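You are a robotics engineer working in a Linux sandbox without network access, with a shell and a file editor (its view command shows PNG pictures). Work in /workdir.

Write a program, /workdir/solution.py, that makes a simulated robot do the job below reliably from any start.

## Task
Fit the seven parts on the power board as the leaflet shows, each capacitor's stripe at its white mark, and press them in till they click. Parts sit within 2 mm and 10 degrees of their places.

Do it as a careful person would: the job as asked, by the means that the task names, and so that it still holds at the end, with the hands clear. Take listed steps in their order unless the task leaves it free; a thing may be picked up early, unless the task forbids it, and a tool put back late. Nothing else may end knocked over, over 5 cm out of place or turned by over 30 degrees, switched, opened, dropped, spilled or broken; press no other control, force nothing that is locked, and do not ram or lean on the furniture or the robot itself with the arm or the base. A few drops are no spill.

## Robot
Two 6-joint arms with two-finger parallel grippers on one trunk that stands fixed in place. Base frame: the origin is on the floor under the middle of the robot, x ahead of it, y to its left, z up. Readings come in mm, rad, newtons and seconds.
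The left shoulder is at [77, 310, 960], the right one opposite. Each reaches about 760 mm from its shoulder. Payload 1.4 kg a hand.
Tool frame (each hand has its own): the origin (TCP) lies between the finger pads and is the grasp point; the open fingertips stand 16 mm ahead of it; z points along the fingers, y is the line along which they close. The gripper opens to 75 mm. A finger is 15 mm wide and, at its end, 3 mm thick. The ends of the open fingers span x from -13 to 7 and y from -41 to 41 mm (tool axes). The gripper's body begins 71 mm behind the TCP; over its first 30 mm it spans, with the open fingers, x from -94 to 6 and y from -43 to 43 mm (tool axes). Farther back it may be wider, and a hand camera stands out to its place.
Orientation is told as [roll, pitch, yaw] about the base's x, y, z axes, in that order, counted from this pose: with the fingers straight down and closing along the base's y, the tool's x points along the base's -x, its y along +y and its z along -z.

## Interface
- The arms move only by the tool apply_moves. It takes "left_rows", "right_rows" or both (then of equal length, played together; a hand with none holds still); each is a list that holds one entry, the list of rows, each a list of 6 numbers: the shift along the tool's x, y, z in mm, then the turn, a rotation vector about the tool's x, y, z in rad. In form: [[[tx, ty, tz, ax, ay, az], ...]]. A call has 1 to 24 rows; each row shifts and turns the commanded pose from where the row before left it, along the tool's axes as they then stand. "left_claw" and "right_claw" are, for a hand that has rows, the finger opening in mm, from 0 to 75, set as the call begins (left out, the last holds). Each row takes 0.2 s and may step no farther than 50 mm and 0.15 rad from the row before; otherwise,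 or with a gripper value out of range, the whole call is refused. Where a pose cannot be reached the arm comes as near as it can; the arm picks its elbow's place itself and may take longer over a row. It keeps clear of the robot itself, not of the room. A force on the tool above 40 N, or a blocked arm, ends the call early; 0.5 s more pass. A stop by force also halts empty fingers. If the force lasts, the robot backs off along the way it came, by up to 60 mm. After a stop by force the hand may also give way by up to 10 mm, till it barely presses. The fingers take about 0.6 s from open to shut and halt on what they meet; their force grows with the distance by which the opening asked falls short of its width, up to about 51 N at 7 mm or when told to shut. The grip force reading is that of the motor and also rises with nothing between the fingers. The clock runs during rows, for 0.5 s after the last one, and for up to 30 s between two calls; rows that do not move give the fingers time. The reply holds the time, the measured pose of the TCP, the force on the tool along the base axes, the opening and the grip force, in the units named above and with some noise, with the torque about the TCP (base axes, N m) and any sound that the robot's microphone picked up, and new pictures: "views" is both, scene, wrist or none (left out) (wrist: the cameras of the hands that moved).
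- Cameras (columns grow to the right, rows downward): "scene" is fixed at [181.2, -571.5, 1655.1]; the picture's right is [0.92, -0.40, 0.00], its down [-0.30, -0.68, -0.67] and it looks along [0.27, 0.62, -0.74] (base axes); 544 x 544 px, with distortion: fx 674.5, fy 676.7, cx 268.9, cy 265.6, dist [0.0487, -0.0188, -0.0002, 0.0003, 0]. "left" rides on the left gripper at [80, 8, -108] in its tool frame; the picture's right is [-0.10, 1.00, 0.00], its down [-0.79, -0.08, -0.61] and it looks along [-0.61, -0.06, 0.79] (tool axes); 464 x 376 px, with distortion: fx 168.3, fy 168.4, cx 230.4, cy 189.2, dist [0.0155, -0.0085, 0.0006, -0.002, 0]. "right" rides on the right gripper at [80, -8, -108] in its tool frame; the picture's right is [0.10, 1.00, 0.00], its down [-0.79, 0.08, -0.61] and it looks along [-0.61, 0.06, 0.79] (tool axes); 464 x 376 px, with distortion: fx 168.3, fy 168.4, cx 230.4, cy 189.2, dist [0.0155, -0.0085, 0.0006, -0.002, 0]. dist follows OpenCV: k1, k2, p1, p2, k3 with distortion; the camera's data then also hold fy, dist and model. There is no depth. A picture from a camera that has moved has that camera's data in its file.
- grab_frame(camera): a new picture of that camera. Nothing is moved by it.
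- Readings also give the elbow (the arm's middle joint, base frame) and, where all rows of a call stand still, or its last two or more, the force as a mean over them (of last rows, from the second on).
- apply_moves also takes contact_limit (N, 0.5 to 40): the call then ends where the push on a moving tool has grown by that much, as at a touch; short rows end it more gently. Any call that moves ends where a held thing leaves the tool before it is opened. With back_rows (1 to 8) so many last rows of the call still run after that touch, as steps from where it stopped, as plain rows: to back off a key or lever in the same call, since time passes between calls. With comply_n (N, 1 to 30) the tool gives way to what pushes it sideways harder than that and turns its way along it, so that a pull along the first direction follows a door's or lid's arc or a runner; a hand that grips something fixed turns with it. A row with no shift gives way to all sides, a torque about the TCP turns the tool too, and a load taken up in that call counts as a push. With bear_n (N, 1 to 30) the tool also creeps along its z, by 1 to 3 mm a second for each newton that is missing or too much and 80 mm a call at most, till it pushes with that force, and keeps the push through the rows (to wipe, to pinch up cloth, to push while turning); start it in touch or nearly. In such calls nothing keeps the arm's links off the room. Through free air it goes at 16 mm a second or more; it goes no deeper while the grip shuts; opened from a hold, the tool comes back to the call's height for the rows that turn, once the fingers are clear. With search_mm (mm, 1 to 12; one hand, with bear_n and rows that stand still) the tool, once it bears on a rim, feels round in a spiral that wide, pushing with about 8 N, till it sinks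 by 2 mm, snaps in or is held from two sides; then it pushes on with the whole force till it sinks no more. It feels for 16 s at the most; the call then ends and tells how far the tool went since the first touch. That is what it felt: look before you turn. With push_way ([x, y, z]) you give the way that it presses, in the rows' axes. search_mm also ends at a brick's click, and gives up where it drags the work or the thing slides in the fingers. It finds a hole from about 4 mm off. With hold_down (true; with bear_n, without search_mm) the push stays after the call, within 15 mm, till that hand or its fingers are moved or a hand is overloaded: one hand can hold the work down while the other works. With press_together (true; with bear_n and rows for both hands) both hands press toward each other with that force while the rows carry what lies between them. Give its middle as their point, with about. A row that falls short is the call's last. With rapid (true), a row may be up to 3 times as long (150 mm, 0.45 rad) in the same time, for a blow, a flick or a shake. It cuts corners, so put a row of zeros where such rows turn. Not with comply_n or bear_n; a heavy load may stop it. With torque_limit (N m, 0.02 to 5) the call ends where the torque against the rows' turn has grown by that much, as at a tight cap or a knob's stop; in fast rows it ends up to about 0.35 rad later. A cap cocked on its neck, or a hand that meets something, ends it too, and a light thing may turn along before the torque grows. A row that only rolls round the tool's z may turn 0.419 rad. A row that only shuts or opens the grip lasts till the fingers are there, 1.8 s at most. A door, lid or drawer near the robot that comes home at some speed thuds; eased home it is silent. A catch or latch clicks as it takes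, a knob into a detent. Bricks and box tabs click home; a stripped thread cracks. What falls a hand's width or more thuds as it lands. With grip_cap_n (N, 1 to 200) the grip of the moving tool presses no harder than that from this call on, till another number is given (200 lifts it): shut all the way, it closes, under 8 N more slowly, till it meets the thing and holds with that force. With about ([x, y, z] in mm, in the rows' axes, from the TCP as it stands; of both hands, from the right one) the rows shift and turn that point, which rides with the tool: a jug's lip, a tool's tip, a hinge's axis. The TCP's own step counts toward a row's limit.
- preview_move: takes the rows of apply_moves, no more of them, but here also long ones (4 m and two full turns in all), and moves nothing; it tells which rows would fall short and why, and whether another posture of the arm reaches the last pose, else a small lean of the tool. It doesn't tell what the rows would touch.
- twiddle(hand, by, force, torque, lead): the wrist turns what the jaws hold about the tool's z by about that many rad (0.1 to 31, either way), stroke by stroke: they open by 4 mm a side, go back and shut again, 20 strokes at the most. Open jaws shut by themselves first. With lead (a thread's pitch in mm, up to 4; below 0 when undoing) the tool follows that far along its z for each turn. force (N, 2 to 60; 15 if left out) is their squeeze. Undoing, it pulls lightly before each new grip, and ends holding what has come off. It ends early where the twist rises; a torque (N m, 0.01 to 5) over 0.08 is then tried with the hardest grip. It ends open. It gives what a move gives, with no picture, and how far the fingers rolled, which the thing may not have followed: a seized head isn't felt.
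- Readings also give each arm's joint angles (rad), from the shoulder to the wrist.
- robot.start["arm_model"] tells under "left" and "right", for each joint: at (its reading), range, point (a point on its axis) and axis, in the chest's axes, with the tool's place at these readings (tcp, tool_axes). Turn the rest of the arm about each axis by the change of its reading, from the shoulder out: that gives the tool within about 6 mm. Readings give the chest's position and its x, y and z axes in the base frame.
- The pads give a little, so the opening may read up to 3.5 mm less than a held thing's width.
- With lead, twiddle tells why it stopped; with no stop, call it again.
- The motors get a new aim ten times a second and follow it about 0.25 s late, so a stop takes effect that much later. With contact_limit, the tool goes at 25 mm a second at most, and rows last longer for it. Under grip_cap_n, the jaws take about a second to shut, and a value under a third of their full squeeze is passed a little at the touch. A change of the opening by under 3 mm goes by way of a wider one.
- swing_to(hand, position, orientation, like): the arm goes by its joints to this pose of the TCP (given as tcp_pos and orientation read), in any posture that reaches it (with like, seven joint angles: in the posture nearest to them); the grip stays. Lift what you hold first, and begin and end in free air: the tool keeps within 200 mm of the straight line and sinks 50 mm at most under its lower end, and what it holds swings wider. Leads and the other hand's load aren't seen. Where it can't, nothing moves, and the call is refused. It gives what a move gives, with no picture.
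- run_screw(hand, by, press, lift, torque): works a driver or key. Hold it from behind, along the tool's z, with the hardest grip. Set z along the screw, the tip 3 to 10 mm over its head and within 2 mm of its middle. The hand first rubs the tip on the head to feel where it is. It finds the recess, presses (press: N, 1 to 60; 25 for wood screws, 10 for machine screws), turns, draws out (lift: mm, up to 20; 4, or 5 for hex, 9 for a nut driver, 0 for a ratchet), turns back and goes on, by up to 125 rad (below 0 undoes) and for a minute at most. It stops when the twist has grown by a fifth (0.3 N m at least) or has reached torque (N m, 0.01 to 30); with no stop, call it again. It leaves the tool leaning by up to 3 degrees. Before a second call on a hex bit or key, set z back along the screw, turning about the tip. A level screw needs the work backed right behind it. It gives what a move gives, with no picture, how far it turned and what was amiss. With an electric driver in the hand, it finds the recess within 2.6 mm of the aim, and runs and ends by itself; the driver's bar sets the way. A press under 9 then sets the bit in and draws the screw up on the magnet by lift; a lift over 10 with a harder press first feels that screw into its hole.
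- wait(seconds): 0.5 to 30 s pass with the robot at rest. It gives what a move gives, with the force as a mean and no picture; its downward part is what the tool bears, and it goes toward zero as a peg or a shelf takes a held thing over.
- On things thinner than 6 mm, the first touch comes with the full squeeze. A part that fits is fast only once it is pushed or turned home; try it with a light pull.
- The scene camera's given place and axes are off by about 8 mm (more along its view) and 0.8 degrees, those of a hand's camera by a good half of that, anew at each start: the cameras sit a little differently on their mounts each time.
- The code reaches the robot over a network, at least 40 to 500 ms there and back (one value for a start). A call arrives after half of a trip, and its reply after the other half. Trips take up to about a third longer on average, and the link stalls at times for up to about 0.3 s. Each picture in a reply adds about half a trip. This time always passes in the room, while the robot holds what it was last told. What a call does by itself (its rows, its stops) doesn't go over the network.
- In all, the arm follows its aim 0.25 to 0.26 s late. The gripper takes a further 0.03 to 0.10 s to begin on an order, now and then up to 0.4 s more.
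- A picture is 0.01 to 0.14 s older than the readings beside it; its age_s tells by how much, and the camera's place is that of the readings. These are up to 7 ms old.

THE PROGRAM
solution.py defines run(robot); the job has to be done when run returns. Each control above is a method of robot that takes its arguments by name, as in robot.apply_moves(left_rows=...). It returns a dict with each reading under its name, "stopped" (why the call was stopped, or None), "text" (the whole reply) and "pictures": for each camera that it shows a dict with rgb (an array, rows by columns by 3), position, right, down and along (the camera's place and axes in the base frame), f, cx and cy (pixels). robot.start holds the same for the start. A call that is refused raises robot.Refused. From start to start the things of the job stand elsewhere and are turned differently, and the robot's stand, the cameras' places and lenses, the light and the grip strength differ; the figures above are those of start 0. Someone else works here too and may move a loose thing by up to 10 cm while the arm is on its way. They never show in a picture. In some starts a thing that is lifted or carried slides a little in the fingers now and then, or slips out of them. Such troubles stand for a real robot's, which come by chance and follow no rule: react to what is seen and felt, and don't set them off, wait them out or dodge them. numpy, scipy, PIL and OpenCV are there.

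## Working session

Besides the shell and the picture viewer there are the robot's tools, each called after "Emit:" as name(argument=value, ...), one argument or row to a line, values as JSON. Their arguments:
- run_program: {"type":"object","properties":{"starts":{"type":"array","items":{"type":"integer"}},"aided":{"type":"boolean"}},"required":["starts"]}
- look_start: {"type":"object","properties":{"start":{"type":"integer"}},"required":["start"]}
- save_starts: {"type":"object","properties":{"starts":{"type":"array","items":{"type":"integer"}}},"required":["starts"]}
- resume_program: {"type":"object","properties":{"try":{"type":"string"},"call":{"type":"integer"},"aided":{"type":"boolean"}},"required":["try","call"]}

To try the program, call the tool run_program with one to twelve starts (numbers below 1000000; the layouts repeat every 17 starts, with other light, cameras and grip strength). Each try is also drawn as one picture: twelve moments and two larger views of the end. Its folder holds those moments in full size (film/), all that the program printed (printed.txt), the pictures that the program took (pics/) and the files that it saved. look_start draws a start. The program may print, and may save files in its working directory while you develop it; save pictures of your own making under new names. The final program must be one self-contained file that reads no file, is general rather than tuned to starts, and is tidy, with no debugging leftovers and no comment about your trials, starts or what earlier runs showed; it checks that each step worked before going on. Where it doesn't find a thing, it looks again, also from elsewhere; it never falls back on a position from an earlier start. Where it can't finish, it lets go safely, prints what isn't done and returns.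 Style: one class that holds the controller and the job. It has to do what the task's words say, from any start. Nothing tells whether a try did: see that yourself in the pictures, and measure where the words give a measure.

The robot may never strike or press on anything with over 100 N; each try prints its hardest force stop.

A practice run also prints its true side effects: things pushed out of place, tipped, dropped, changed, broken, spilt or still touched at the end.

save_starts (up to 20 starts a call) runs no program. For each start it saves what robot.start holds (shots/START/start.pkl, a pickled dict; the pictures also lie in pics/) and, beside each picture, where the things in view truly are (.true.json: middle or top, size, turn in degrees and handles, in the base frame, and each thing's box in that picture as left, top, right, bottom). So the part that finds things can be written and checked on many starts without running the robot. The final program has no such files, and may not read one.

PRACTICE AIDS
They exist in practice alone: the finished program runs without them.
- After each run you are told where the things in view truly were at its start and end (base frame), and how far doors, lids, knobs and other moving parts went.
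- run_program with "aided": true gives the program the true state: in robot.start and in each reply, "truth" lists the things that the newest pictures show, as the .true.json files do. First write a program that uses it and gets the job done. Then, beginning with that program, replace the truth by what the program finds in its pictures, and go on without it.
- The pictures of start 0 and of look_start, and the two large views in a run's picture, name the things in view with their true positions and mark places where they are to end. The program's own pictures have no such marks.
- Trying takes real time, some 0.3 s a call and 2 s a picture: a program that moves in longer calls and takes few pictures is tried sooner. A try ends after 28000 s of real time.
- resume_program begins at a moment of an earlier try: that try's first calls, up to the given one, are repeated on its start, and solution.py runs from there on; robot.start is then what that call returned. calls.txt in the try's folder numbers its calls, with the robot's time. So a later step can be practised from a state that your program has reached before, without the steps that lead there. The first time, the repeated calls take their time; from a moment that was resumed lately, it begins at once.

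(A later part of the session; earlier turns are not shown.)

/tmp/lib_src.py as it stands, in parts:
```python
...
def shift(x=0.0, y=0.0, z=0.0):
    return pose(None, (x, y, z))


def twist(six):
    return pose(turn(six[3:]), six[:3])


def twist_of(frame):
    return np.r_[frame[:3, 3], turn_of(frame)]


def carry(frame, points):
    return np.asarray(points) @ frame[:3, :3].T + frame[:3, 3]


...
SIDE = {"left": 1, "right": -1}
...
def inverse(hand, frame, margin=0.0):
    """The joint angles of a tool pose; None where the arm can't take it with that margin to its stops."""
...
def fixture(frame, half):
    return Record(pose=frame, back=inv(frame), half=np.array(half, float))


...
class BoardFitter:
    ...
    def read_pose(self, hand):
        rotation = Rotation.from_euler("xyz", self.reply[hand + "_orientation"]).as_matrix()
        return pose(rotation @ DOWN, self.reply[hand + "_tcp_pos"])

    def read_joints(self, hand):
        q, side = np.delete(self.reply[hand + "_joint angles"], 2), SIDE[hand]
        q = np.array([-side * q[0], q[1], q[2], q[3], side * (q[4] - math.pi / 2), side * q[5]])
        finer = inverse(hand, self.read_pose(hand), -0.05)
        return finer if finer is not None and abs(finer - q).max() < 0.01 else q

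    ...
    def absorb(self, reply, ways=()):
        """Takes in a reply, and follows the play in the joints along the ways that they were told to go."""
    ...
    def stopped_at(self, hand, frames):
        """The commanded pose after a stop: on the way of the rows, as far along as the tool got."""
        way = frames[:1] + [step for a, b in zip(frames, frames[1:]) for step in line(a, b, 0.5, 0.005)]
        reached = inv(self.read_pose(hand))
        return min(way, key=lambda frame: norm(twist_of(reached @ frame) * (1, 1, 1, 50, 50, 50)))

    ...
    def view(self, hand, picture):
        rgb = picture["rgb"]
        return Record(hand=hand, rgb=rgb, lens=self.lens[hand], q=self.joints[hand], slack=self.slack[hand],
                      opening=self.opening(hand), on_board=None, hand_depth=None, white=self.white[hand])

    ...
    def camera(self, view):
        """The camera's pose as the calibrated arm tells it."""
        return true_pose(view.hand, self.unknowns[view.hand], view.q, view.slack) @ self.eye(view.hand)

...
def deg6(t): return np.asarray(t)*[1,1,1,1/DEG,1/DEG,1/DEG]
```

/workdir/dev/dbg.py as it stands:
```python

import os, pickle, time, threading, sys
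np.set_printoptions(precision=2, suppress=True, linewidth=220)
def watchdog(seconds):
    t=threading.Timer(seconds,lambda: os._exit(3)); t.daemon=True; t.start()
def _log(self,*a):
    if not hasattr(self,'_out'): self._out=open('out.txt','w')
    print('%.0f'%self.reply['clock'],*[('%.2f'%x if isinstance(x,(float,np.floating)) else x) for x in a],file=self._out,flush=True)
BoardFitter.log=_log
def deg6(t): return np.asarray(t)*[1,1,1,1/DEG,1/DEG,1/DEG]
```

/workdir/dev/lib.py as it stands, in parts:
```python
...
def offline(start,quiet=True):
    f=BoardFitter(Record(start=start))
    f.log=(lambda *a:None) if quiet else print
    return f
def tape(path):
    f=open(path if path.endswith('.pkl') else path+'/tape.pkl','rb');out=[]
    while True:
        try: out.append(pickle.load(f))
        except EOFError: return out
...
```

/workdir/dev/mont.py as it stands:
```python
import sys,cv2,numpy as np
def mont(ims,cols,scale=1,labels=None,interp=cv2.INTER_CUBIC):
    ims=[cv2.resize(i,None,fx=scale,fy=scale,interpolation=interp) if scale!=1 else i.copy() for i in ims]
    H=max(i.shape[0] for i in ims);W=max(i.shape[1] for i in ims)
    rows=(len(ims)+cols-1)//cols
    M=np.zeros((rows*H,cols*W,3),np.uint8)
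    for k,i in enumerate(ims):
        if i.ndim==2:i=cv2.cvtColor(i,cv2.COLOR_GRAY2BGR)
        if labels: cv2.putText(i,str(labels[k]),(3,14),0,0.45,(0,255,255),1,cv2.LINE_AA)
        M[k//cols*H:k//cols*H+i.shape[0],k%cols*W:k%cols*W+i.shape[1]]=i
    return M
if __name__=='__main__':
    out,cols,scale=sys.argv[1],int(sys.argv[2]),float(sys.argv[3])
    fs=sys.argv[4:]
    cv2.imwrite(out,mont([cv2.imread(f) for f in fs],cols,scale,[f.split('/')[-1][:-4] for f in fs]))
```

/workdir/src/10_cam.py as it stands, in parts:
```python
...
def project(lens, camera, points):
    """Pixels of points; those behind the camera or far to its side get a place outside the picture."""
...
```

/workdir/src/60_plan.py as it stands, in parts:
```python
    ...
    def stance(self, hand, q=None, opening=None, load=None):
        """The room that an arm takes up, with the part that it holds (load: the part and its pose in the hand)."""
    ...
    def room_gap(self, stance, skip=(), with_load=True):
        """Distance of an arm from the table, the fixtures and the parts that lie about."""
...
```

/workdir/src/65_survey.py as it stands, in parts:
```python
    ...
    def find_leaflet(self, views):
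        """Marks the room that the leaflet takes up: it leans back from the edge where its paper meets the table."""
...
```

```bash
cd /workdir; grep -H '!!!\|cpu\|parts' runs/011_*/out.txt | cut -c6-150; grep -c sight runs/011_*/out.txt; grep sight runs/011_start121/out.txt | cut -c1-130
```

```text
011_start114/out.txt:94 7 parts
011_start114/out.txt:154 cpu 25.32
011_start115/out.txt:102 7 parts
011_start115/out.txt:186 cpu 22.78
011_start116/out.txt:117 7 parts
011_start116/out.txt:171 !!! the left arm was stopped on its way
011_start116/out.txt:226 cpu 26.20
011_start117/out.txt:78 !!! no side left (290, 170, 990)
011_start117/out.txt:100 7 parts
011_start117/out.txt:185 cpu 21.77
011_start118/out.txt:99 7 parts
011_start118/out.txt:175 cpu 21.88
011_start121/out.txt:99 7 parts
011_start121/out.txt:199 cpu 24.56
011_start128/out.txt:99 7 parts
011_start128/out.txt:187 cpu 22.68
runs/011_start114/out.txt:22
runs/011_start115/out.txt:23
runs/011_start116/out.txt:22
runs/011_start117/out.txt:22
runs/011_start118/out.txt:23
runs/011_start121/out.txt:23
runs/011_start128/out.txt:22
4 sight left (np.float32(0.94943863), array([-3.85,  5.3 ,  5.66,  0.03,  0.  ,  0.  ]))
4 sight right (np.float32(0.9530059), array([-10.89,   1.41,  -5.31,   0.03,   0.05,  -0.03]))
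10 sight left (np.float32(0.9450789), array([ 8.99,  1.65,  9.65,  0.02, -0.03, -0.01]))
15 sight left (np.float32(0.95634115), array([-7.69,  2.53, -1.12, -0.01,  0.  , -0.01]))
18 sight left (np.float32(0.95707035), array([ 4.52, -5.02, -0.39, -0.  ,  0.  , -0.  ]))
21 sight left (np.float32(0.3783477), array([-11.62,   5.58,  -8.2 ,   0.  ,   0.04,   0.08]))
28 sight left (np.float32(0.94433427), array([ 2.41,  0.12, -1.55,  0.01, -0.  , -0.  ]))
31 sight left (np.float32(0.9585005), array([ 1.99, -1.51,  0.05, -0.  , -0.  , -0.  ]))
34 sight left (np.float32(0.9300461), array([ 1.11,  0.04, -0.12,  0.  , -0.  , -0.  ]))
37 sight left (np.float32(0.9424384), array([-0.15,  1.04,  0.61, -0.  ,  0.  ,  0.  ]))
39 sight left (np.float32(0.9341393), array([-1.07,  0.26,  1.25,  0.  ,  0.  ,  0.  ]))
46 sight right (np.float32(0.95329154), array([-13.54,  -2.79,  -1.43,  -0.01,   0.01,  -0.  ]))
51 sight right (np.float32(0.9227909), array([ 0.06, -3.16,  1.51, -0.01, -0.  , -0.  ]))
54 sight right (np.float32(0.91777074), array([-0.33, -0.79,  0.24,  0.  ,  0.  , -0.01]))
62 sight right (np.float32(0.92906386), array([ 7.52, -1.3 , -1.04,  0.01, -0.  , -0.  ]))
65 sight right (np.float32(0.9443433), array([-2.6 ,  0.45,  1.41,  0.  , -0.  ,  0.  ]))
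68 sight right (np.float32(0.948404), array([ 0.88,  0.03, -0.99, -0.  , -0.  , -0.  ]))
72 sight right (np.float32(0.9064297), array([-2.02,  1.04,  1.91,  0.  , -0.  ,  0.  ]))
75 sight right (np.float32(0.9398183), array([-0.67,  0.71,  0.51,  0.  ,  0.  ,  0.  ]))
84 sight left (np.float32(0.929571), array([ 2.77, -0.49, -2.08, -0.01, -0.  , -0.01]))
88 sight left None
94 sight right (np.float32(0.9088672), array([ 0.89, -1.02,  1.39, -0.  , -0.  ,  0.  ]))
97 sight right None
```

```bash
cd /workdir/dev; cat > t23.py <<'E'
from lib import *
T=tape('../runs/011_start116')
for n,name,k,tag,r in T:
    if r.get('stopped'): print(n,r['stopped'],r['text'][:900],[len(v[0]) for a,v in k.items() if 'rows' in a])
    for x in r.get('truth',[]):
        if x['name']=='small capacitor' and x['centre'][2]<770: print(n,r['clock'],x['centre'],end='|')
T=tape('../runs/011_start114');print()
for n,name,k,tag,r in T:
    for x in r.get('truth',[]):
        if 'leaflet' in x['name']: print(n,r['clock'],x['centre'],x['yaw'],x.get('tilt'),end='|')
E
timeout 100 python3 t23.py; grep leaflet ../runs/011_start114/out.txt; tail -8 ../runs/011_start116/out.txt | cut -c1-150
```

```text
0 0.0 [541.0, -152.0, 766.0]|1 3.8 [541.0, -152.0, 766.0]|2 9.1 [541.0, -152.0, 766.0]|3 11.6 [541.0, -152.0, 766.0]|4 17.5 [541.0, -152.0, 766.0]|5 22.8 [541.0, -152.0, 766.0]|6 28.8 [541.0, -152.0, 766.0]|7 32.6 [541.0, -152.0, 766.0]|8 37.5 [541.0, -152.0, 766.0]|9 43.8 [541.0, -152.0, 766.0]|10 48.0 [541.0, -152.0, 766.0]|11 52.6 [541.0, -152.0, 766.0]|12 56.4 [541.0, -152.0, 766.0]|13 61.6 [541.0, -152.0, 766.0]|14 65.8 [541.0, -152.0, 766.0]|15 72.5 [541.0, -152.0, 766.0]|16 74.7 [541.0, -152.0, 766.0]|17 78.7 [541.0, -152.0, 766.0]|18 82.0 [541.0, -152.0, 766.0]|19 86.6 [541.0, -152.0, 766.0]|20 90.8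 [541.0, -152.0, 766.0]|21 101.0 [541.0, -152.0, 766.0]|22 105.1 [541.0, -152.0, 766.0]|23 107.8 [541.0, -152.0, 766.0]|24 110.4 [541.0, -152.0, 766.0]|25 114.6 [541.0, -152.0, 766.0]|26 117.3 [541.0, -152.0, 766.0]|27 121.2 [541.0, -152.0, 766.0]|28 125.0 [541.0, -152.0, 766.0]|29 126.2 [541.0, -152.0, 766.0]|30 130.3 [541.0, -152.0, 766.0]|31 134.4 [541.0, -152.0, 766.0]|32 138.0 [541.0, -152.0, 766.0]|33 143.0 [541.0, -152.0, 766.0]|34 146.1 [541.0, -152.0, 766.0]|35 149.4 [541.0, -152.0, 766.0]|36 152.1 [541.0, -152.0, 766.0]|37 156.7 [541.0, -152.0, 766.0]|38 160.0 [541.0, -152.0, 766.0]|39 162.1 [541.0, -152.0, 766.0]|40 164.7 [541.0, -152.0, 766.0]|41 165.9 [541.0, -152.0, 766.0]|42 167.8 [541.0, -152.0, 766.0]|43 stopped in row 9 (left hand): the arm was blocked (forearm on something outside); the commanded pose is now the measured one clock: 170.6
left_tcp_pos: [308.2, 379.9, 839.6]
left_orientation: [1.452, -0.269, -0.067]
left_ft_force: [0.2, -0.7, 0.4]
left_moment: [0.02, 0.04, 0.04]
left_grip_width: 75.0
left_gripper_force: 0.1
left_joint angles: [0.309, 0.899, 0.0, 1.958, 1.354, 2.902, 1.353]
left_elbow: [273.8, 233.0, 1120.3]
right_tcp_pos: [267.0, -299.0, 958.7]
right_orientation: [0.002, -0.263, 0.002]
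right_ft_force: [0.7, -0.3, 0.2]
right_moment: [-0.02, -0.02, -0.01]
right_grip_width: 74.7
right_gripper_force: 0.0
right_joint angles: [0.003, -0.328, 0.0, 2.169, 1.037, 1.569, 0.002]
right_elbow: [-6.2, -300.9, 1211.6]
left joints allow a turn about the tool's z of: [3.491, -0.698]
the left forearm leant on something, up to 17 N
chest position: [-0.0, -0.1, 959.9]
chest axes: [[1.0, 0.0, 0.0], [0.0, 1.0, 0.0], [0.0, 0.0, 1.0]]
stops so far: 1
stopped in row 9 (left hand): the arm was blocked (forearm on somet [20]
43 170.6 [541.0, -152.0, 766.0]|44 172.1 [541.0, -152.0, 766.0]|45 173.5 [541.0, -152.0, 766.0]|46 177.9 [541.0, -152.0, 766.0]|47 184.3 [541.0, -152.0, 766.0]|48 187.7 [541.0, -152.0, 766.0]|49 192.6 [541.0, -152.0, 766.0]|50 199.6 [541.0, -152.0, 766.0]|51 201.3 [541.0, -152.0, 766.0]|52 204.5 [511.0, -90.0, 767.0]|53 210.9 [511.0, -90.0, 767.0]|54 213.8 [511.0, -90.0, 767.0]|55 220.1 [511.0, -90.0, 767.0]|56 222.3 [511.0, -90.0, 767.0]|57 225.9 [511.0, -90.0, 767.0]|
0 0.0 [600.0, 43.0, 893.0] -103.0 0|1 2.6 [600.0, 43.0, 893.0] -103.0 0|2 7.0 [600.0, 43.0, 893.0] -103.0 0|3 9.0 [600.0, 43.0, 893.0] -103.0 0|4 13.9 [600.0, 43.0, 893.0] -103.0 0|5 17.5 [600.0, 43.0, 893.0] -103.0 0|6 20.1 [600.0, 43.0, 893.0] -103.0 0|7 24.0 [600.0, 43.0, 893.0] -103.0 0|8 27.3 [600.0, 43.0, 893.0] -103.0 0|9 31.8 [600.0, 43.0, 893.0] -103.0 0|10 35.3 [600.0, 43.0, 893.0] -103.0 0|11 36.3 [600.0, 43.0, 893.0] -103.0 0|12 39.5 [600.0, 43.0, 893.0] -103.0 0|13 44.4 [600.0, 43.0, 893.0] -103.0 0|14 48.8 [600.0, 43.0, 893.0] -103.0 0|15 55.1 [600.0, 43.0, 893.0] -103.0 0|16 56.9 [600.0, 43.0, 893.0] -103.0 0|17 59.9 [600.0, 43.0, 893.0] -103.0 0|18 64.4 [600.0, 43.0, 893.0] -103.0 0|19 68.2 [600.0, 43.0, 893.0] -103.0 0|20 70.9 [600.0, 43.0, 893.0] -103.0 0|21 78.4 [600.0, 43.0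, 893.0] -103.0 0|22 80.2 [603.0, 43.0, 893.0] -102.0 0|23 82.0 [603.0, 43.0, 893.0] -102.0 0|24 83.2 [603.0, 43.0, 893.0] -102.0 0|25 84.4 [603.0, 43.0, 893.0] -102.0 0|26 85.4 [603.0, 43.0, 893.0] -102.0 0|27 88.4 [603.0, 43.0, 893.0] -102.0 0|28 92.0 [603.0, 43.0, 893.0] -102.0 0|29 94.2 [603.0, 43.0, 893.0] -102.0 0|30 95.8 [603.0, 43.0, 893.0] -102.0 0|31 96.9 [603.0, 43.0, 893.0] -102.0 0|32 98.4 [603.0, 43.0, 893.0] -102.0 0|33 99.5 [603.0, 43.0, 893.0] -102.0 0|34 100.5 [603.0, 43.0, 893.0] -102.0 0|35 101.6 [603.0, 43.0, 893.0] -102.0 0|36 102.8 [603.0, 43.0, 893.0] -102.0 0|37 104.0 [603.0, 43.0, 893.0] -102.0 0|38 105.5 [603.0, 43.0, 893.0] -102.0 0|39 106.5 [603.0, 43.0, 893.0] -102.0 0|40 110.3 [603.0, 43.0, 893.0] -102.0 0|41 116.3 [603.0, 43.0, 893.0] -102.0 0|42 118.8 [603.0, 43.0, 893.0] -102.0 0|43 124.1 [603.0, 43.0, 893.0] -102.0 0|44 129.9 [603.0, 43.0, 893.0] -102.0 0|45 131.5 [603.0, 43.0, 893.0] -102.0 0|46 134.3 [603.0, 43.0, 893.0] -102.0 0|47 138.0 [603.0, 43.0, 893.0] -102.0 0|48 143.9 [603.0, 43.0, 893.0] -102.0 0|49 146.5 [603.0, 43.0, 893.0] -102.0 0|50 151.9 [603.0, 43.0, 893.0] -102.0 0|51 154.4 [603.0, 43.0, 893.0] -102.0 0|3 leaflet 1.42 [519.37  72.78 760.  ] -13.50
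71 leaflet 1.25 [523.34 115.02 760.  ] -13.50
174 viewpoint 0.61 [ 454. -160.  782.] [-21.93 -75.18  63.48]
178 viewpoint 0.21 [ 454. -160.  782.] [-6.91 59.92 78.04]
188 viewpoint 0.27 [ 454. -160.  782.] [-76.69  15.75  64.13]
193 viewpoint 0.79 [ 541. -152.  766.] [ 16.49 -71.8   94.7 ]
201 viewpoint 0.53 [ 557. -224.  787.] [ -3.11 -76.63  63.73]
204 viewpoint 0.14 [ 557. -224.  787.] [-6.55 58.08 78.22]
214 viewpoint 0.12 [ 557. -224.  787.] [-79.6   -2.02  64.15]
226 cpu 26.20
```

```bash
cd /workdir/dev; cat >> lib.py <<'E'
RUNS={0:'010_start102',1:'010_start103',2:'011_start121',3:'010_start105',4:'010_start106',5:'010_start107',6:'010_start108',7:'010_start109',8:'010_start110',9:'011_start128',10:'010_start112',11:'010_start113',12:'011_start114',13:'011_start115',14:'011_start116',15:'011_start117',16:'011_start118'}
def rows_of(f,h,k,start):
    F=[start]
    for w in k.get(h+'_rows',[[]])[0]: F.append(F[-1]@twist(np.array(w)))
    return F
def dataset(run):
    """fitter with the run's final calibration, and all its views (with tag, n, truth)"""
    run='/workdir/runs/'+RUNS.get(run,run);T=tape(run);f=offline(T[0][4]);V=[];f.T=T;f.paths={}
    for n,name,k,tag,r in T:
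        if n:
            F={h:rows_of(f,h,k,f.command[h]) for h in SIDE if h+'_rows' in k};f.paths[n]=F
            f.absorb(r,() if r.get('stopped') else {h:[q for q in (inverse(h,x) for x in F[h][1:]) if q is not None] for h in F})
            for h in F: f.command[h]=f.stopped_at(h,F[h]) if r.get('stopped') else F[h][-1]
        for h,p in r.get('pictures',{}).items():
            if h in SIDE: v=f.view(h,p);v.tag=tag;v.n=n;v.truth=r.get('truth');V.append(v)
    c=pickle.load(open(run+'/cal.pkl','rb'));f.unknowns,f.board=c[:2]
    if len(c)>2: f.sightings,f.truth=c[2:4]
    return f,V
def overlay(v,cam,polys,scale=2,col=(0,0,255)):
    im=cv2.resize(v.rgb[...,::-1],None,fx=scale,fy=scale,interpolation=cv2.INTER_CUBIC)
    for P in polys:
        P=np.array(P,float);pts=np.vstack([np.linspace(a,b,40) for a,b in zip(P,np.roll(P,-1,0))])
        for x,y in project(v.lens,cam,pts):
            if x>-900: cv2.circle(im,(int((x+.5)*scale),int((y+.5)*scale)),1,col,-1)
    return im
E
cat > t24.py <<'E'
from lib import *
f,V=dataset(14)
for k,c in enumerate(f.truth): f.fixtures[k]=fixture(shift(*c['centre']),(25,25,24))
for x in f.paths[43]['left']:
    q=inverse('left',x,-.1);s=f.stance('left',q);print(x[:3,3],q,s.balls[-1],'%.0f'%f.room_gap(s))
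f,V=dataset(12);f.find_leaflet([v for v in V if v.tag=='']);L=f.fixtures['leaflet'].pose;print(L[:3,3],f.board[:3,3])
for n in (21,22):
  for h,F in f.paths[n].items():
    print(n,h,[int(f.room_gap(f.stance(h,inverse(h,x,-.1)))) for x in F],F[-1][:3,3],inverse(h,F[-1]))
box=lambda x:[carry(L,(x,a*210,b*150)) for a,b in((-1,-1),(1,-1),(1,1),(-1,1))]
cv2.imwrite('/tmp/m.png',mont([overlay(v,f.camera(v),[box(-80)],1) for v in V[:24:2]],4))
E
timeout 100 python3 t24.py
```

```text
[251.71 311.33 931.86] [-0.04 -0.15  2.16  1.11  0.18  0.23] [ 289.68  289.82 1098.26] 103
[257.75 307.44 940.25] [-0.03 -0.21  2.16  1.08  0.12  0.15] [ 282.87  293.75 1109.87] 114
[263.79 303.8  949.67] [-0.01 -0.27  2.16  1.06  0.06  0.07] [ 275.33  297.47 1121.19] 126
[269.69 300.38 960.18] [ 0.   -0.33  2.16  1.03 -0.   -0.01] [ 267.09  300.93 1132.18] 137
[285.59 294.39 953.42] [-0.05 -0.25  2.14  1.    0.07  0.12] [ 284.89  287.63 1125.31] 126
[297.24 288.06 946.29] [-0.11 -0.2   2.13  0.96  0.14  0.23] [ 295.91  275.04 1117.82] 117
[309.03 280.66 938.76] [-0.16 -0.14  2.11  0.93  0.21  0.35] [ 305.92  261.35 1109.67] 108
[320.84 272.22 930.87] [-0.21 -0.09  2.1   0.89  0.27  0.46] [ 314.79  246.67 1100.87] 99
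[332.56 262.78 922.67] [-0.26 -0.04  2.09  0.86  0.34  0.57] [ 322.44  231.09 1091.45] 89
[344.07 252.38 914.25] [-0.31  0.01  2.08  0.82  0.41  0.69] [ 328.75  214.73 1081.4 ] 81
[355.25 241.07 905.69] [-0.36  0.06  2.07  0.79  0.48  0.8 ] [ 333.66  197.71 1070.75] 76
[365.98 228.89 897.1 ] [-0.41  0.12  2.06  0.75  0.54  0.91] [ 337.09  180.17 1059.53] 75
[376.13 215.88 888.56] [-0.46  0.17  2.05  0.72  0.61  1.03] [ 338.98  162.26 1047.74] 66
[385.57 202.08 880.2 ] [-0.51  0.22  2.04  0.68  0.68  1.14] [ 339.29  144.11 1035.41] 58
[394.17 187.54 872.11] [-0.56  0.27  2.03  0.65  0.75  1.25] [ 338.    125.89 1022.57] 51
[401.77 172.3  864.4 ] [-0.61  0.33  2.02  0.62  0.81  1.37] [ 335.08  107.74 1009.24] 46
[400.71 180.95 840.94] [-0.59  0.37  2.06  0.53  0.8   1.33] [337.88 115.3  987.01] 30
[403.8  184.62 823.12] [-0.57  0.41  2.09  0.45  0.8   1.31] [340.97 119.01 969.2 ] 21
[405.92 188.96 805.68] [-0.56  0.45  2.12  0.36  0.79  1.29] [343.07 123.37 951.76] 11
[405.92 188.96 805.68] [-0.56  0.45  2.12  0.36  0.79  1.29] [343.07 123.37 951.76] 11
[405.92 188.96 805.68] [-0.56  0.45  2.12  0.36  0.79  1.29] [343.07 123.37 951.76] 11
[642.22  86.49 866.82] [373.07 -51.21 790.  ]
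21 left [145, 145, 145, 145, 145, 144, 137, 120, 95, 72, 50, 31, 28, 28, 28, 31, 35, 40, 47, 55, 66, 77, 90, 99, 101] [380.18 153.16 895.62] [-0.26  0.55  1.51  1.14 -0.31  0.24]
22 left [101, 104, 107, 106, 105, 105, 105] [356.2  197.21 882.99] [-0.2   0.39  1.76  1.03 -0.1   0.61]
```

View /tmp/m.png

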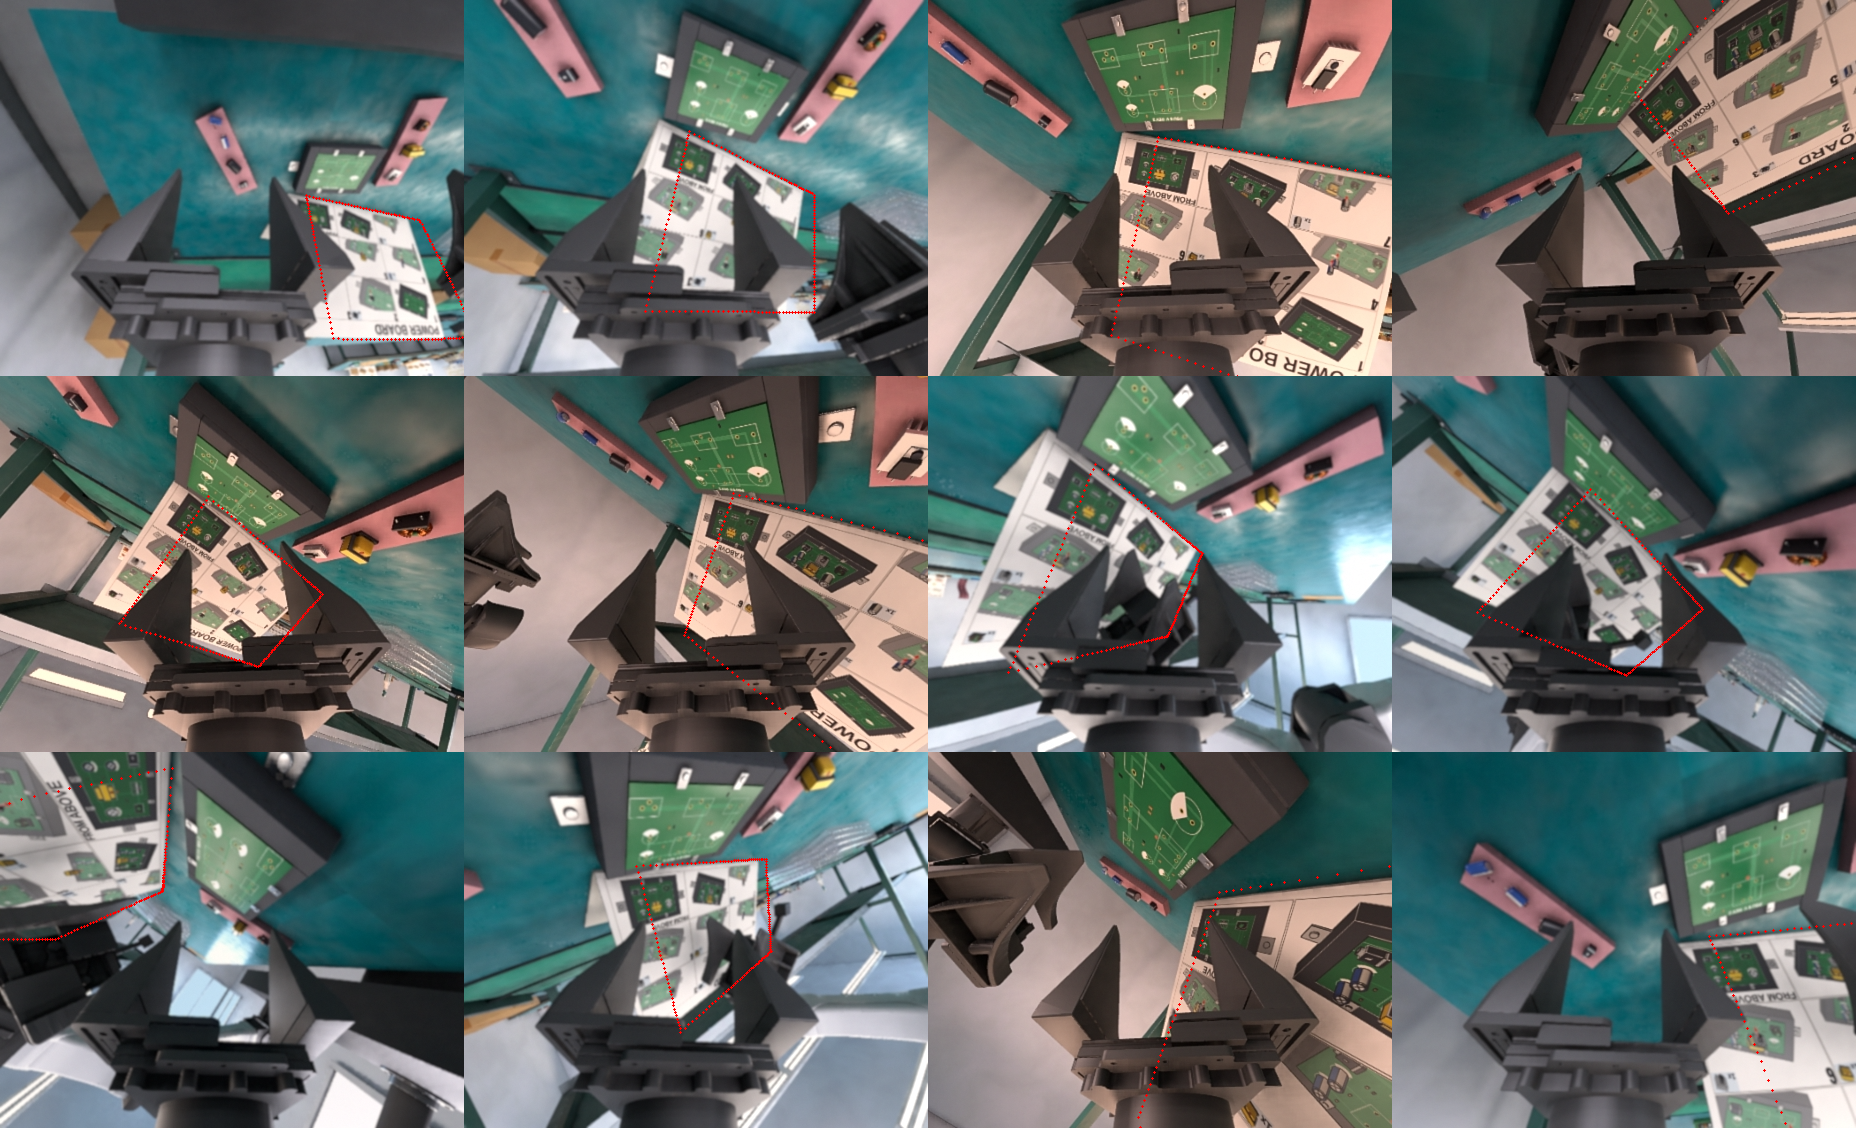

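```bash
cd /workdir/dev; cat > t25.py <<'E'
from lib import *
for L in range(17):
  f,V=dataset(L)
  for n,name,k,tag,r in f.T[1:]:
    f.reply=r
    for h,F in f.paths[n].items():
        d=deg6(twist_of(inv(F[-1])@f.read_pose(h)))
        ex=[l for l in r['text'].split('\n') if not l.startswith(('left_','right_','chest','clock','right joints','left joints','stops so'))]
        ex=[l[:260] for l in ex if 'picture' not in l and l.strip()]
        if (ex or norm(d[:3])>25) and not(L==14 and n>43): print(L,n,h,d,inverse(h,F[-1],-.1),ex)
        if L==14 and n in(40,41,42): print('   ',n,[np.round(inverse(h,x,-.2),2).tolist() for x in F[::3]],f.read_joints(h))
E
timeout 200 python3 t25.py
```

```text
7 25 left [-11.18  -2.57 -11.64  -0.03  -0.46  -0.49] [-0.48 -0.28  2.83 -0.02  0.51  0.54] ["left hand out of reach, approached as far as the arm can: row 19 (row 19: the arm would meet the robot's body; short by 13.0 mm and 0.0 rad)"]
7 28 left [ 23.46 -51.72 -36.33  53.27  -3.03 115.13] [-0.29  0.28  1.92  1.06  0.26  0.48] ['left hand out of reach, approached as far as the arm can: row 3 (row 3: joint 4 at its end (1 is at the shoulder); short by 7.0 mm and 0.0 rad)']
7 29 left [ 117.86  107.67 -207.55   40.11   86.61   83.95] [-0.23  0.3   2.2   0.5   0.7   1.83] []
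7 30 left [ 70.69  29.93 -59.6   38.76  49.3   74.98] [-0.33  0.25  2.07  0.77 -0.02  1.05] ['left hand out of reach, approached as far as the arm can: row 5 (row 5: joint 4 at its end (1 is at the shoulder); short by 14.0 mm and 0.122 rad)']
7 31 left [ 181.25   33.26 -176.16   29.88   79.44   50.12] [-0.23  0.3   2.2   0.5   0.7   1.83] []
7 32 left [ 111.84   70.78 -114.52   37.64   89.71   68.36] [-0.29  0.21  2.07  0.69  0.28  1.58] ['left hand out of reach, approached as far as the arm can: row 7 (row 7: joint 4 at its end (1 is at the shoulder); short by 21.0 mm and 0.14 rad)']
7 33 left [ 179.22   74.55 -217.85   37.97  101.2    50.99] [-0.23  0.3   2.2   0.5   0.7   1.83] []
7 34 left [  45.82 -190.85   64.45   70.63   46.98    0.27] [-0.03 -0.26  2.15  0.96 -0.08  0.07] ['left hand out of reach, approached as far as the arm can: row 4 (row 4: joint 4 at its end (1 is at the shoulder); short by 6.0 mm and 0.052 rad)']
7 35 left [  29.67 -196.8    80.36   72.99   44.48    3.61] [ 0.   -0.33  2.15  1.05  0.01 -0.01] []
12 6 left [  4.01  -4.07 -32.73  11.51  -5.3    8.43] [-1.1   1.13  0.76  1.17  0.92  0.78] ['left hand out of reach, approached as far as the arm can: row 8 (row 8: the arm would meet the other arm; short by 7.0 mm and 0.052 rad)']
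12 10 left [-19.55 -10.34  13.99  11.25   6.18   6.15] [-0.41  0.74  1.35  0.78 -1.   -0.67] []
12 11 left [-131.72 -323.96   90.02   73.62   -2.32   66.99] [ 0.   -0.33  2.16  1.03  0.01  0.01] ['left hand out of reach, approached as far as the arm can: row 1 (row 1: joint 4 at its end (1 is at the shoulder); short by 11.0 mm and 0.07 rad)']
12 21 left [ -43.35 -167.93   37.28   45.65   -7.78   79.31] [-0.26  0.55  1.51  1.14 -0.31  0.24] ['left hand out of reach, approached as far as the arm can: row 1 (row 1: joint 4 at its end (1 is at the shoulder); short by 26.0 mm and 0.122 rad)']
12 22 left [   1.46 -237.15   30.45   57.32    0.42   74.61] [-0.2   0.39  1.76  1.03 -0.1   0.61] []
12 23 left [-214.46 -295.98    0.8    58.96  -31.37   40.84] [ 0.05  0.48  1.63  1.   -0.13 -0.73] ['left hand out of reach, approached as far as the arm can: row 5 (row 5: joint 4 at its end (1 is at the shoulder); short by 18.0 mm and 0.14 rad)']
12 24 left [-223.95 -302.77   15.11   59.29  -31.21   41.84] [ 0.1   0.42  1.72  0.98 -0.04 -0.75] []
12 25 left [-110.94 -269.66  112.41   76.33   -8.47   60.  ] [-0.05 -0.18  2.03  1.06 -0.12 -0.12] ['left hand out of reach, approached as far as the arm can: row 2 (row 2: joint 4 at its end (1 is at the shoulder); short by 39.0 mm and 0.157 rad)']
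12 26 left [ -83.27 -322.36  106.54   81.42   -4.07   56.21] [ 0.   -0.33  2.16  1.03  0.    0.01] []
12 30 left [-23.52 125.4  -89.92   3.35 -40.34 -38.81] [-0.79  0.29  2.18  0.63 -0.65 -1.6 ] ['left hand out of reach, approached as far as the arm can: row 3 (row 3: joint 4 at its end (1 is at the shoulder); short by 30.0 mm and 0.157 rad)']
12 31 left [   6.34  134.66 -107.79   -9.08  -45.27  -47.7 ] [-0.79  0.34  2.12  0.83 -0.63 -1.92] ['left hand out of reach, approached as far as the arm can: row 1 (row 1: joint 4 at its end (1 is at the shoulder); short by 18.0 mm and 0.087 rad)']
12 32 left [  62.47  149.2  -112.61  -11.08  -59.4   -64.84] [-0.79  0.34  2.12  0.83 -0.63 -1.92] ['left hand out of reach, approached as far as the arm can: row 3 (row 3: joint 5 at its end (1 is at the shoulder); short by 11.0 mm and 0.087 rad)']
12 33 left [-66.12 101.44  -8.2   22.35 -33.19 -44.25] [-0.55  0.32  2.19  0.33 -0.81 -1.19] ['left hand out of reach, approached as far as the arm can: row 1 (row 1: joint 5 at its end (1 is at the shoulder); short by 16.0 mm and 0.122 rad)']
12 34 left [-65.69 103.46  -7.1   22.55 -33.1  -45.11] [-0.55  0.32  2.19  0.33 -0.81 -1.19] ['left hand out of reach, approached as far as the arm can: row 1 (row 1: joint 5 at its end (1 is at the shoulder); short by 15.0 mm and 0.122 rad)']
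12 35 left [-65.03 105.33  -6.44  22.62 -33.07 -45.96] [-0.55  0.32  2.19  0.33 -0.81 -1.19] ['left hand out of reach, approached as far as the arm can: row 1 (row 1: joint 5 at its end (1 is at the shoulder); short by 15.0 mm and 0.122 rad)']
12 36 left [-82.41  45.2    7.35  23.03 -32.8  -47.  ] [-0.45  0.52  1.89  0.52 -0.83 -1.32] ['left hand out of reach, approached as far as the arm can: row 1 (row 1: joint 5 at its end (1 is at the shoulder); short by 14.0 mm and 0.122 rad)']
12 37 left [-89.23  17.37  12.52  35.46 -26.7  -41.45] [-0.46  0.45  2.03  0.21 -0.74 -0.97] ['left hand out of reach, approached as far as the arm can: row 1 (row 1: joint 5 at its end (1 is at the shoulder); short by 11.0 mm and 0.122 rad)']
12 38 left [-90.08  17.7   12.42  35.36 -26.75 -41.5 ] [-0.46  0.45  2.03  0.21 -0.74 -0.97] ['left hand out of reach, approached as far as the arm can: row 1 (row 1: joint 5 at its end (1 is at the shoulder); short by 12.0 mm and 0.122 rad)']
12 39 left [-111.89 -331.19   99.99   95.48   -1.41   36.15] [ 0.   -0.33  2.16  1.05  0.    0.01] ['left hand out of reach, approached as far as the arm can: row 1 (row 1: joint 5 at its end (1 is at the shoulder); short by 11.0 mm and 0.14 rad)']
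14 28 left [ -2.62  26.39  -2.48 -30.19  -4.55 -73.63] [-0.18 -0.15  2.45  0.99 -0.17 -0.93] ["left hand out of reach, approached as far as the arm can: row 12 (row 12: the arm would meet the robot's body; short by 3.0 mm and 0.07 rad)"]
14 29 left [  32.48  -17.9   -84.37  -57.43   23.97 -119.94] [-0.2   0.02  2.59  0.79 -0.55 -1.92] ["left hand out of reach, approached as far as the arm can: row 1 (row 1: the arm would meet the robot's body; short by 3.0 mm and 0.105 rad)"]
14 30 left [ -16.48  -25.58  -40.38  -40.85   14.81 -137.27] [-0.19 -0.15  2.45  0.95 -0.06 -0.56] ['left hand out of reach, approached as far as the arm can: row 12 (row 12: joint 4, 6 at its end (1 is at the shoulder); short by 8.0 mm and 0.14 rad)']
14 31 left [  53.19  -50.89 -103.61  -63.02   44.46 -122.2 ] [-0.21  0.02  2.59  0.79 -0.55 -1.92] ["left hand out of reach, approached as far as the arm can: row 16 (row 16: the arm would meet the robot's body; short by 7.0 mm and 0.0 rad)"]
14 32 left [  14.16  -27.95  -19.65  -35.7    16.72 -108.59] [-0.22  0.03  2.32  1.01  0.14 -0.33] ['left hand out of reach, approached as far as the arm can: row 9 (row 9: joint 4 at its end (1 is at the shoulder); short by 8.0 mm and 0.14 rad)']
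14 33 left [ 116.32 -117.33 -152.49  -50.65   55.21  -88.53] [-0.25  0.27  2.27  0.83 -0.56 -1.87] []
14 34 left [  52.01 -110.77  -50.65  -54.23   51.41 -112.82] [-0.13  0.1   2.22  0.95 -0.13 -1.36] ['left hand out of reach, approached as far as the arm can: row 8 (row 8: joint 4 at its end (1 is at the shoulder); short by 17.0 mm and 0.14 rad)']
14 35 left [ 113.31 -150.75 -161.42  -61.78   72.31  -95.52] [-0.24  0.27  2.27  0.83 -0.56 -1.87] []
14 36 left [ 46.77 -57.76 -18.67 -44.73  36.41 -86.62] [-0.11  0.09  2.31  0.88  0.3  -0.83] ['left hand out of reach, approached as far as the arm can: row 6 (row 6: joint 4 at its end (1 is at the shoulder); short by 4.0 mm and 0.035 rad)']
14 37 left [ 171.29  -48.24 -159.06  -48.47   71.14  -59.51] [-0.24  0.27  2.27  0.83 -0.56 -1.87] []
14 38 left [120.36 163.14 -90.08 -55.67  47.34  21.53] [-0.42  0.11  2.36  0.09  0.52  0.07] ['left hand out of reach, approached as far as the arm can: row 7 (row 7: joint 4 at its end (1 is at the shoulder); short by 12.0 mm and 0.105 rad)']
14 39 left [  78.98  239.9  -118.56  -67.05   31.1    19.55] [-0.52  0.34  2.4  -0.31  0.38  0.43] ["left hand out of reach, approached as far as the arm can: row 6 (row 6: the arm would meet the robot's body; short by 17.0 mm and 0.0 rad)"]
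14 40 left [ 58.88  78.66  68.59 -82.76  15.41  -0.57] [ 0.   -0.33  2.15  1.03 -0.   -0.01] ['left hand out of reach, approached as far as the arm can: row 3 (row 3: joint 4 at its end (1 is at the shoulder); short by 30.0 mm and 0.157 rad)']
    40 [[-0.52, 0.34, 2.4, -0.31, 0.38, 0.43], [-0.51, 0.26, 2.33, 0.21, 0.64, 0.5], [-0.44, 0.35, 2.26, 0.62, 0.87, 0.64], [-0.29, 0.55, 2.22, 0.96, 1.09, 0.87], [-0.31, 0.41, 2.18, 1.13, 0.98, 0.87], [-0.23, 0.23, 2.17, 1.1, 0.73, 0.65], [-0.15, 0.04, 2.16, 1.08, 0.49, 0.43], [-0.07, -0.14, 2.15, 1.06, 0.24, 0.21], [0.0, -0.33, 2.15, 1.03, -0.0, -0.01]] [-0.3   0.74  2.11  1.52  1.09  1.37]
14 41 left [-73.   252.5  -33.67 -59.13   7.67  53.4 ] [-0.56  0.45  2.12  0.36  0.79  1.29] ['left hand out of reach, approached as far as the arm can: row 1 (row 1: joint 4 at its end (1 is at the shoulder); short by 12.0 mm and 0.07 rad)']
    41 [[0.0, -0.33, 2.15, 1.03, -0.0, -0.01], [-0.16, -0.14, 2.11, 0.93, 0.21, 0.35], [-0.31, 0.01, 2.08, 0.82, 0.41, 0.69], [-0.46, 0.17, 2.05, 0.72, 0.61, 1.03], [-0.61, 0.33, 2.02, 0.62, 0.81, 1.37], [-0.56, 0.45, 2.12, 0.36, 0.79, 1.29]] [-0.29  0.76  2.1   1.52  1.1   1.39]
14 42 left [  4.29  61.08  62.93 -71.75  -2.21  -2.28] [-0.04 -0.15  2.16  1.11  0.18  0.23] ['left hand out of reach, approached as far as the arm can: row 1 (row 1: joint 4 at its end (1 is at the shoulder); short by 26.0 mm and 0.14 rad)']
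    42 [[-0.56, 0.45, 2.12, 0.36, 0.79, 1.29], [-0.5, 0.46, 2.02, 0.84, 0.82, 1.27], [-0.42, 0.53, 1.99, 1.19, 0.88, 1.25], [-0.32, 0.63, 2.07, 1.42, 0.98, 1.27], [-0.24, 0.56, 2.12, 1.43, 0.91, 1.15], [-0.19, 0.39, 2.13, 1.35, 0.73, 0.92], [-0.14, 0.21, 2.14, 1.27, 0.54, 0.69], [-0.09, 0.03, 2.15, 1.19, 0.36, 0.46], [-0.04, -0.15, 2.16, 1.11, 0.18, 0.23]] [-0.29  0.76  2.1   1.53  1.1   1.39]
14 43 left [-75.8  201.47  28.65 -50.98  -7.61  54.04] [-0.56  0.45  2.12  0.36  0.79  1.29] ['the left forearm leant on something, up to 17 N', 'stopped in row 9 (left hand): the arm was blocked (forearm on something outside); the commanded pose is now the measured one']
```

```bash
cd /workdir/dev; cat > t26.py <<'E'
from lib import *
# cache datasets
for L in range(17):
    f,V=dataset(L);tr={}
    for n,name,k,tag,r in f.T:
        for x in r.get('truth',[]):
            if 'block' in x['name'] or 'leaflet' in x['name']: tr.setdefault(x['name'],x)
    start={k:v for k,v in f.T[0][4].items()}
    for v in V: v.lens=None
    pickle.dump((start,V,f.unknowns,f.board,f.sightings,f.truth,tr),open(f'/tmp/ds{L}.pkl','wb'))
E
timeout 200 python3 t26.py; cat >> lib.py <<'E'
def ds(L):
    start,V,u,b,s,truth,tr=pickle.load(open(f'/tmp/ds{L}.pkl','rb'));f=offline(start);f.unknowns,f.board,f.sightings,f.truth,f.tr=u,b,s,truth,tr
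    for v in V:
        v.lens=f.lens[v.hand];v.white=f.white[v.hand];v.hand_depth=None
    return f,V
E
cat > t27.py <<'E'
from lib import *
ims=[]
for L in range(17):
    f,V=ds(L);C=[v for v in V if v.tag=='close']
    for h in SIDE:
        c=[v for v in C if v.hand==h]
        if c: ims.append(c[min(1,len(c)-1)].rgb[:230,60:404,::-1])
cv2.imwrite('/tmp/m.png',mont(ims,6,0.95))
E
timeout 200 python3 t27.py
```

```text
(no output)
```

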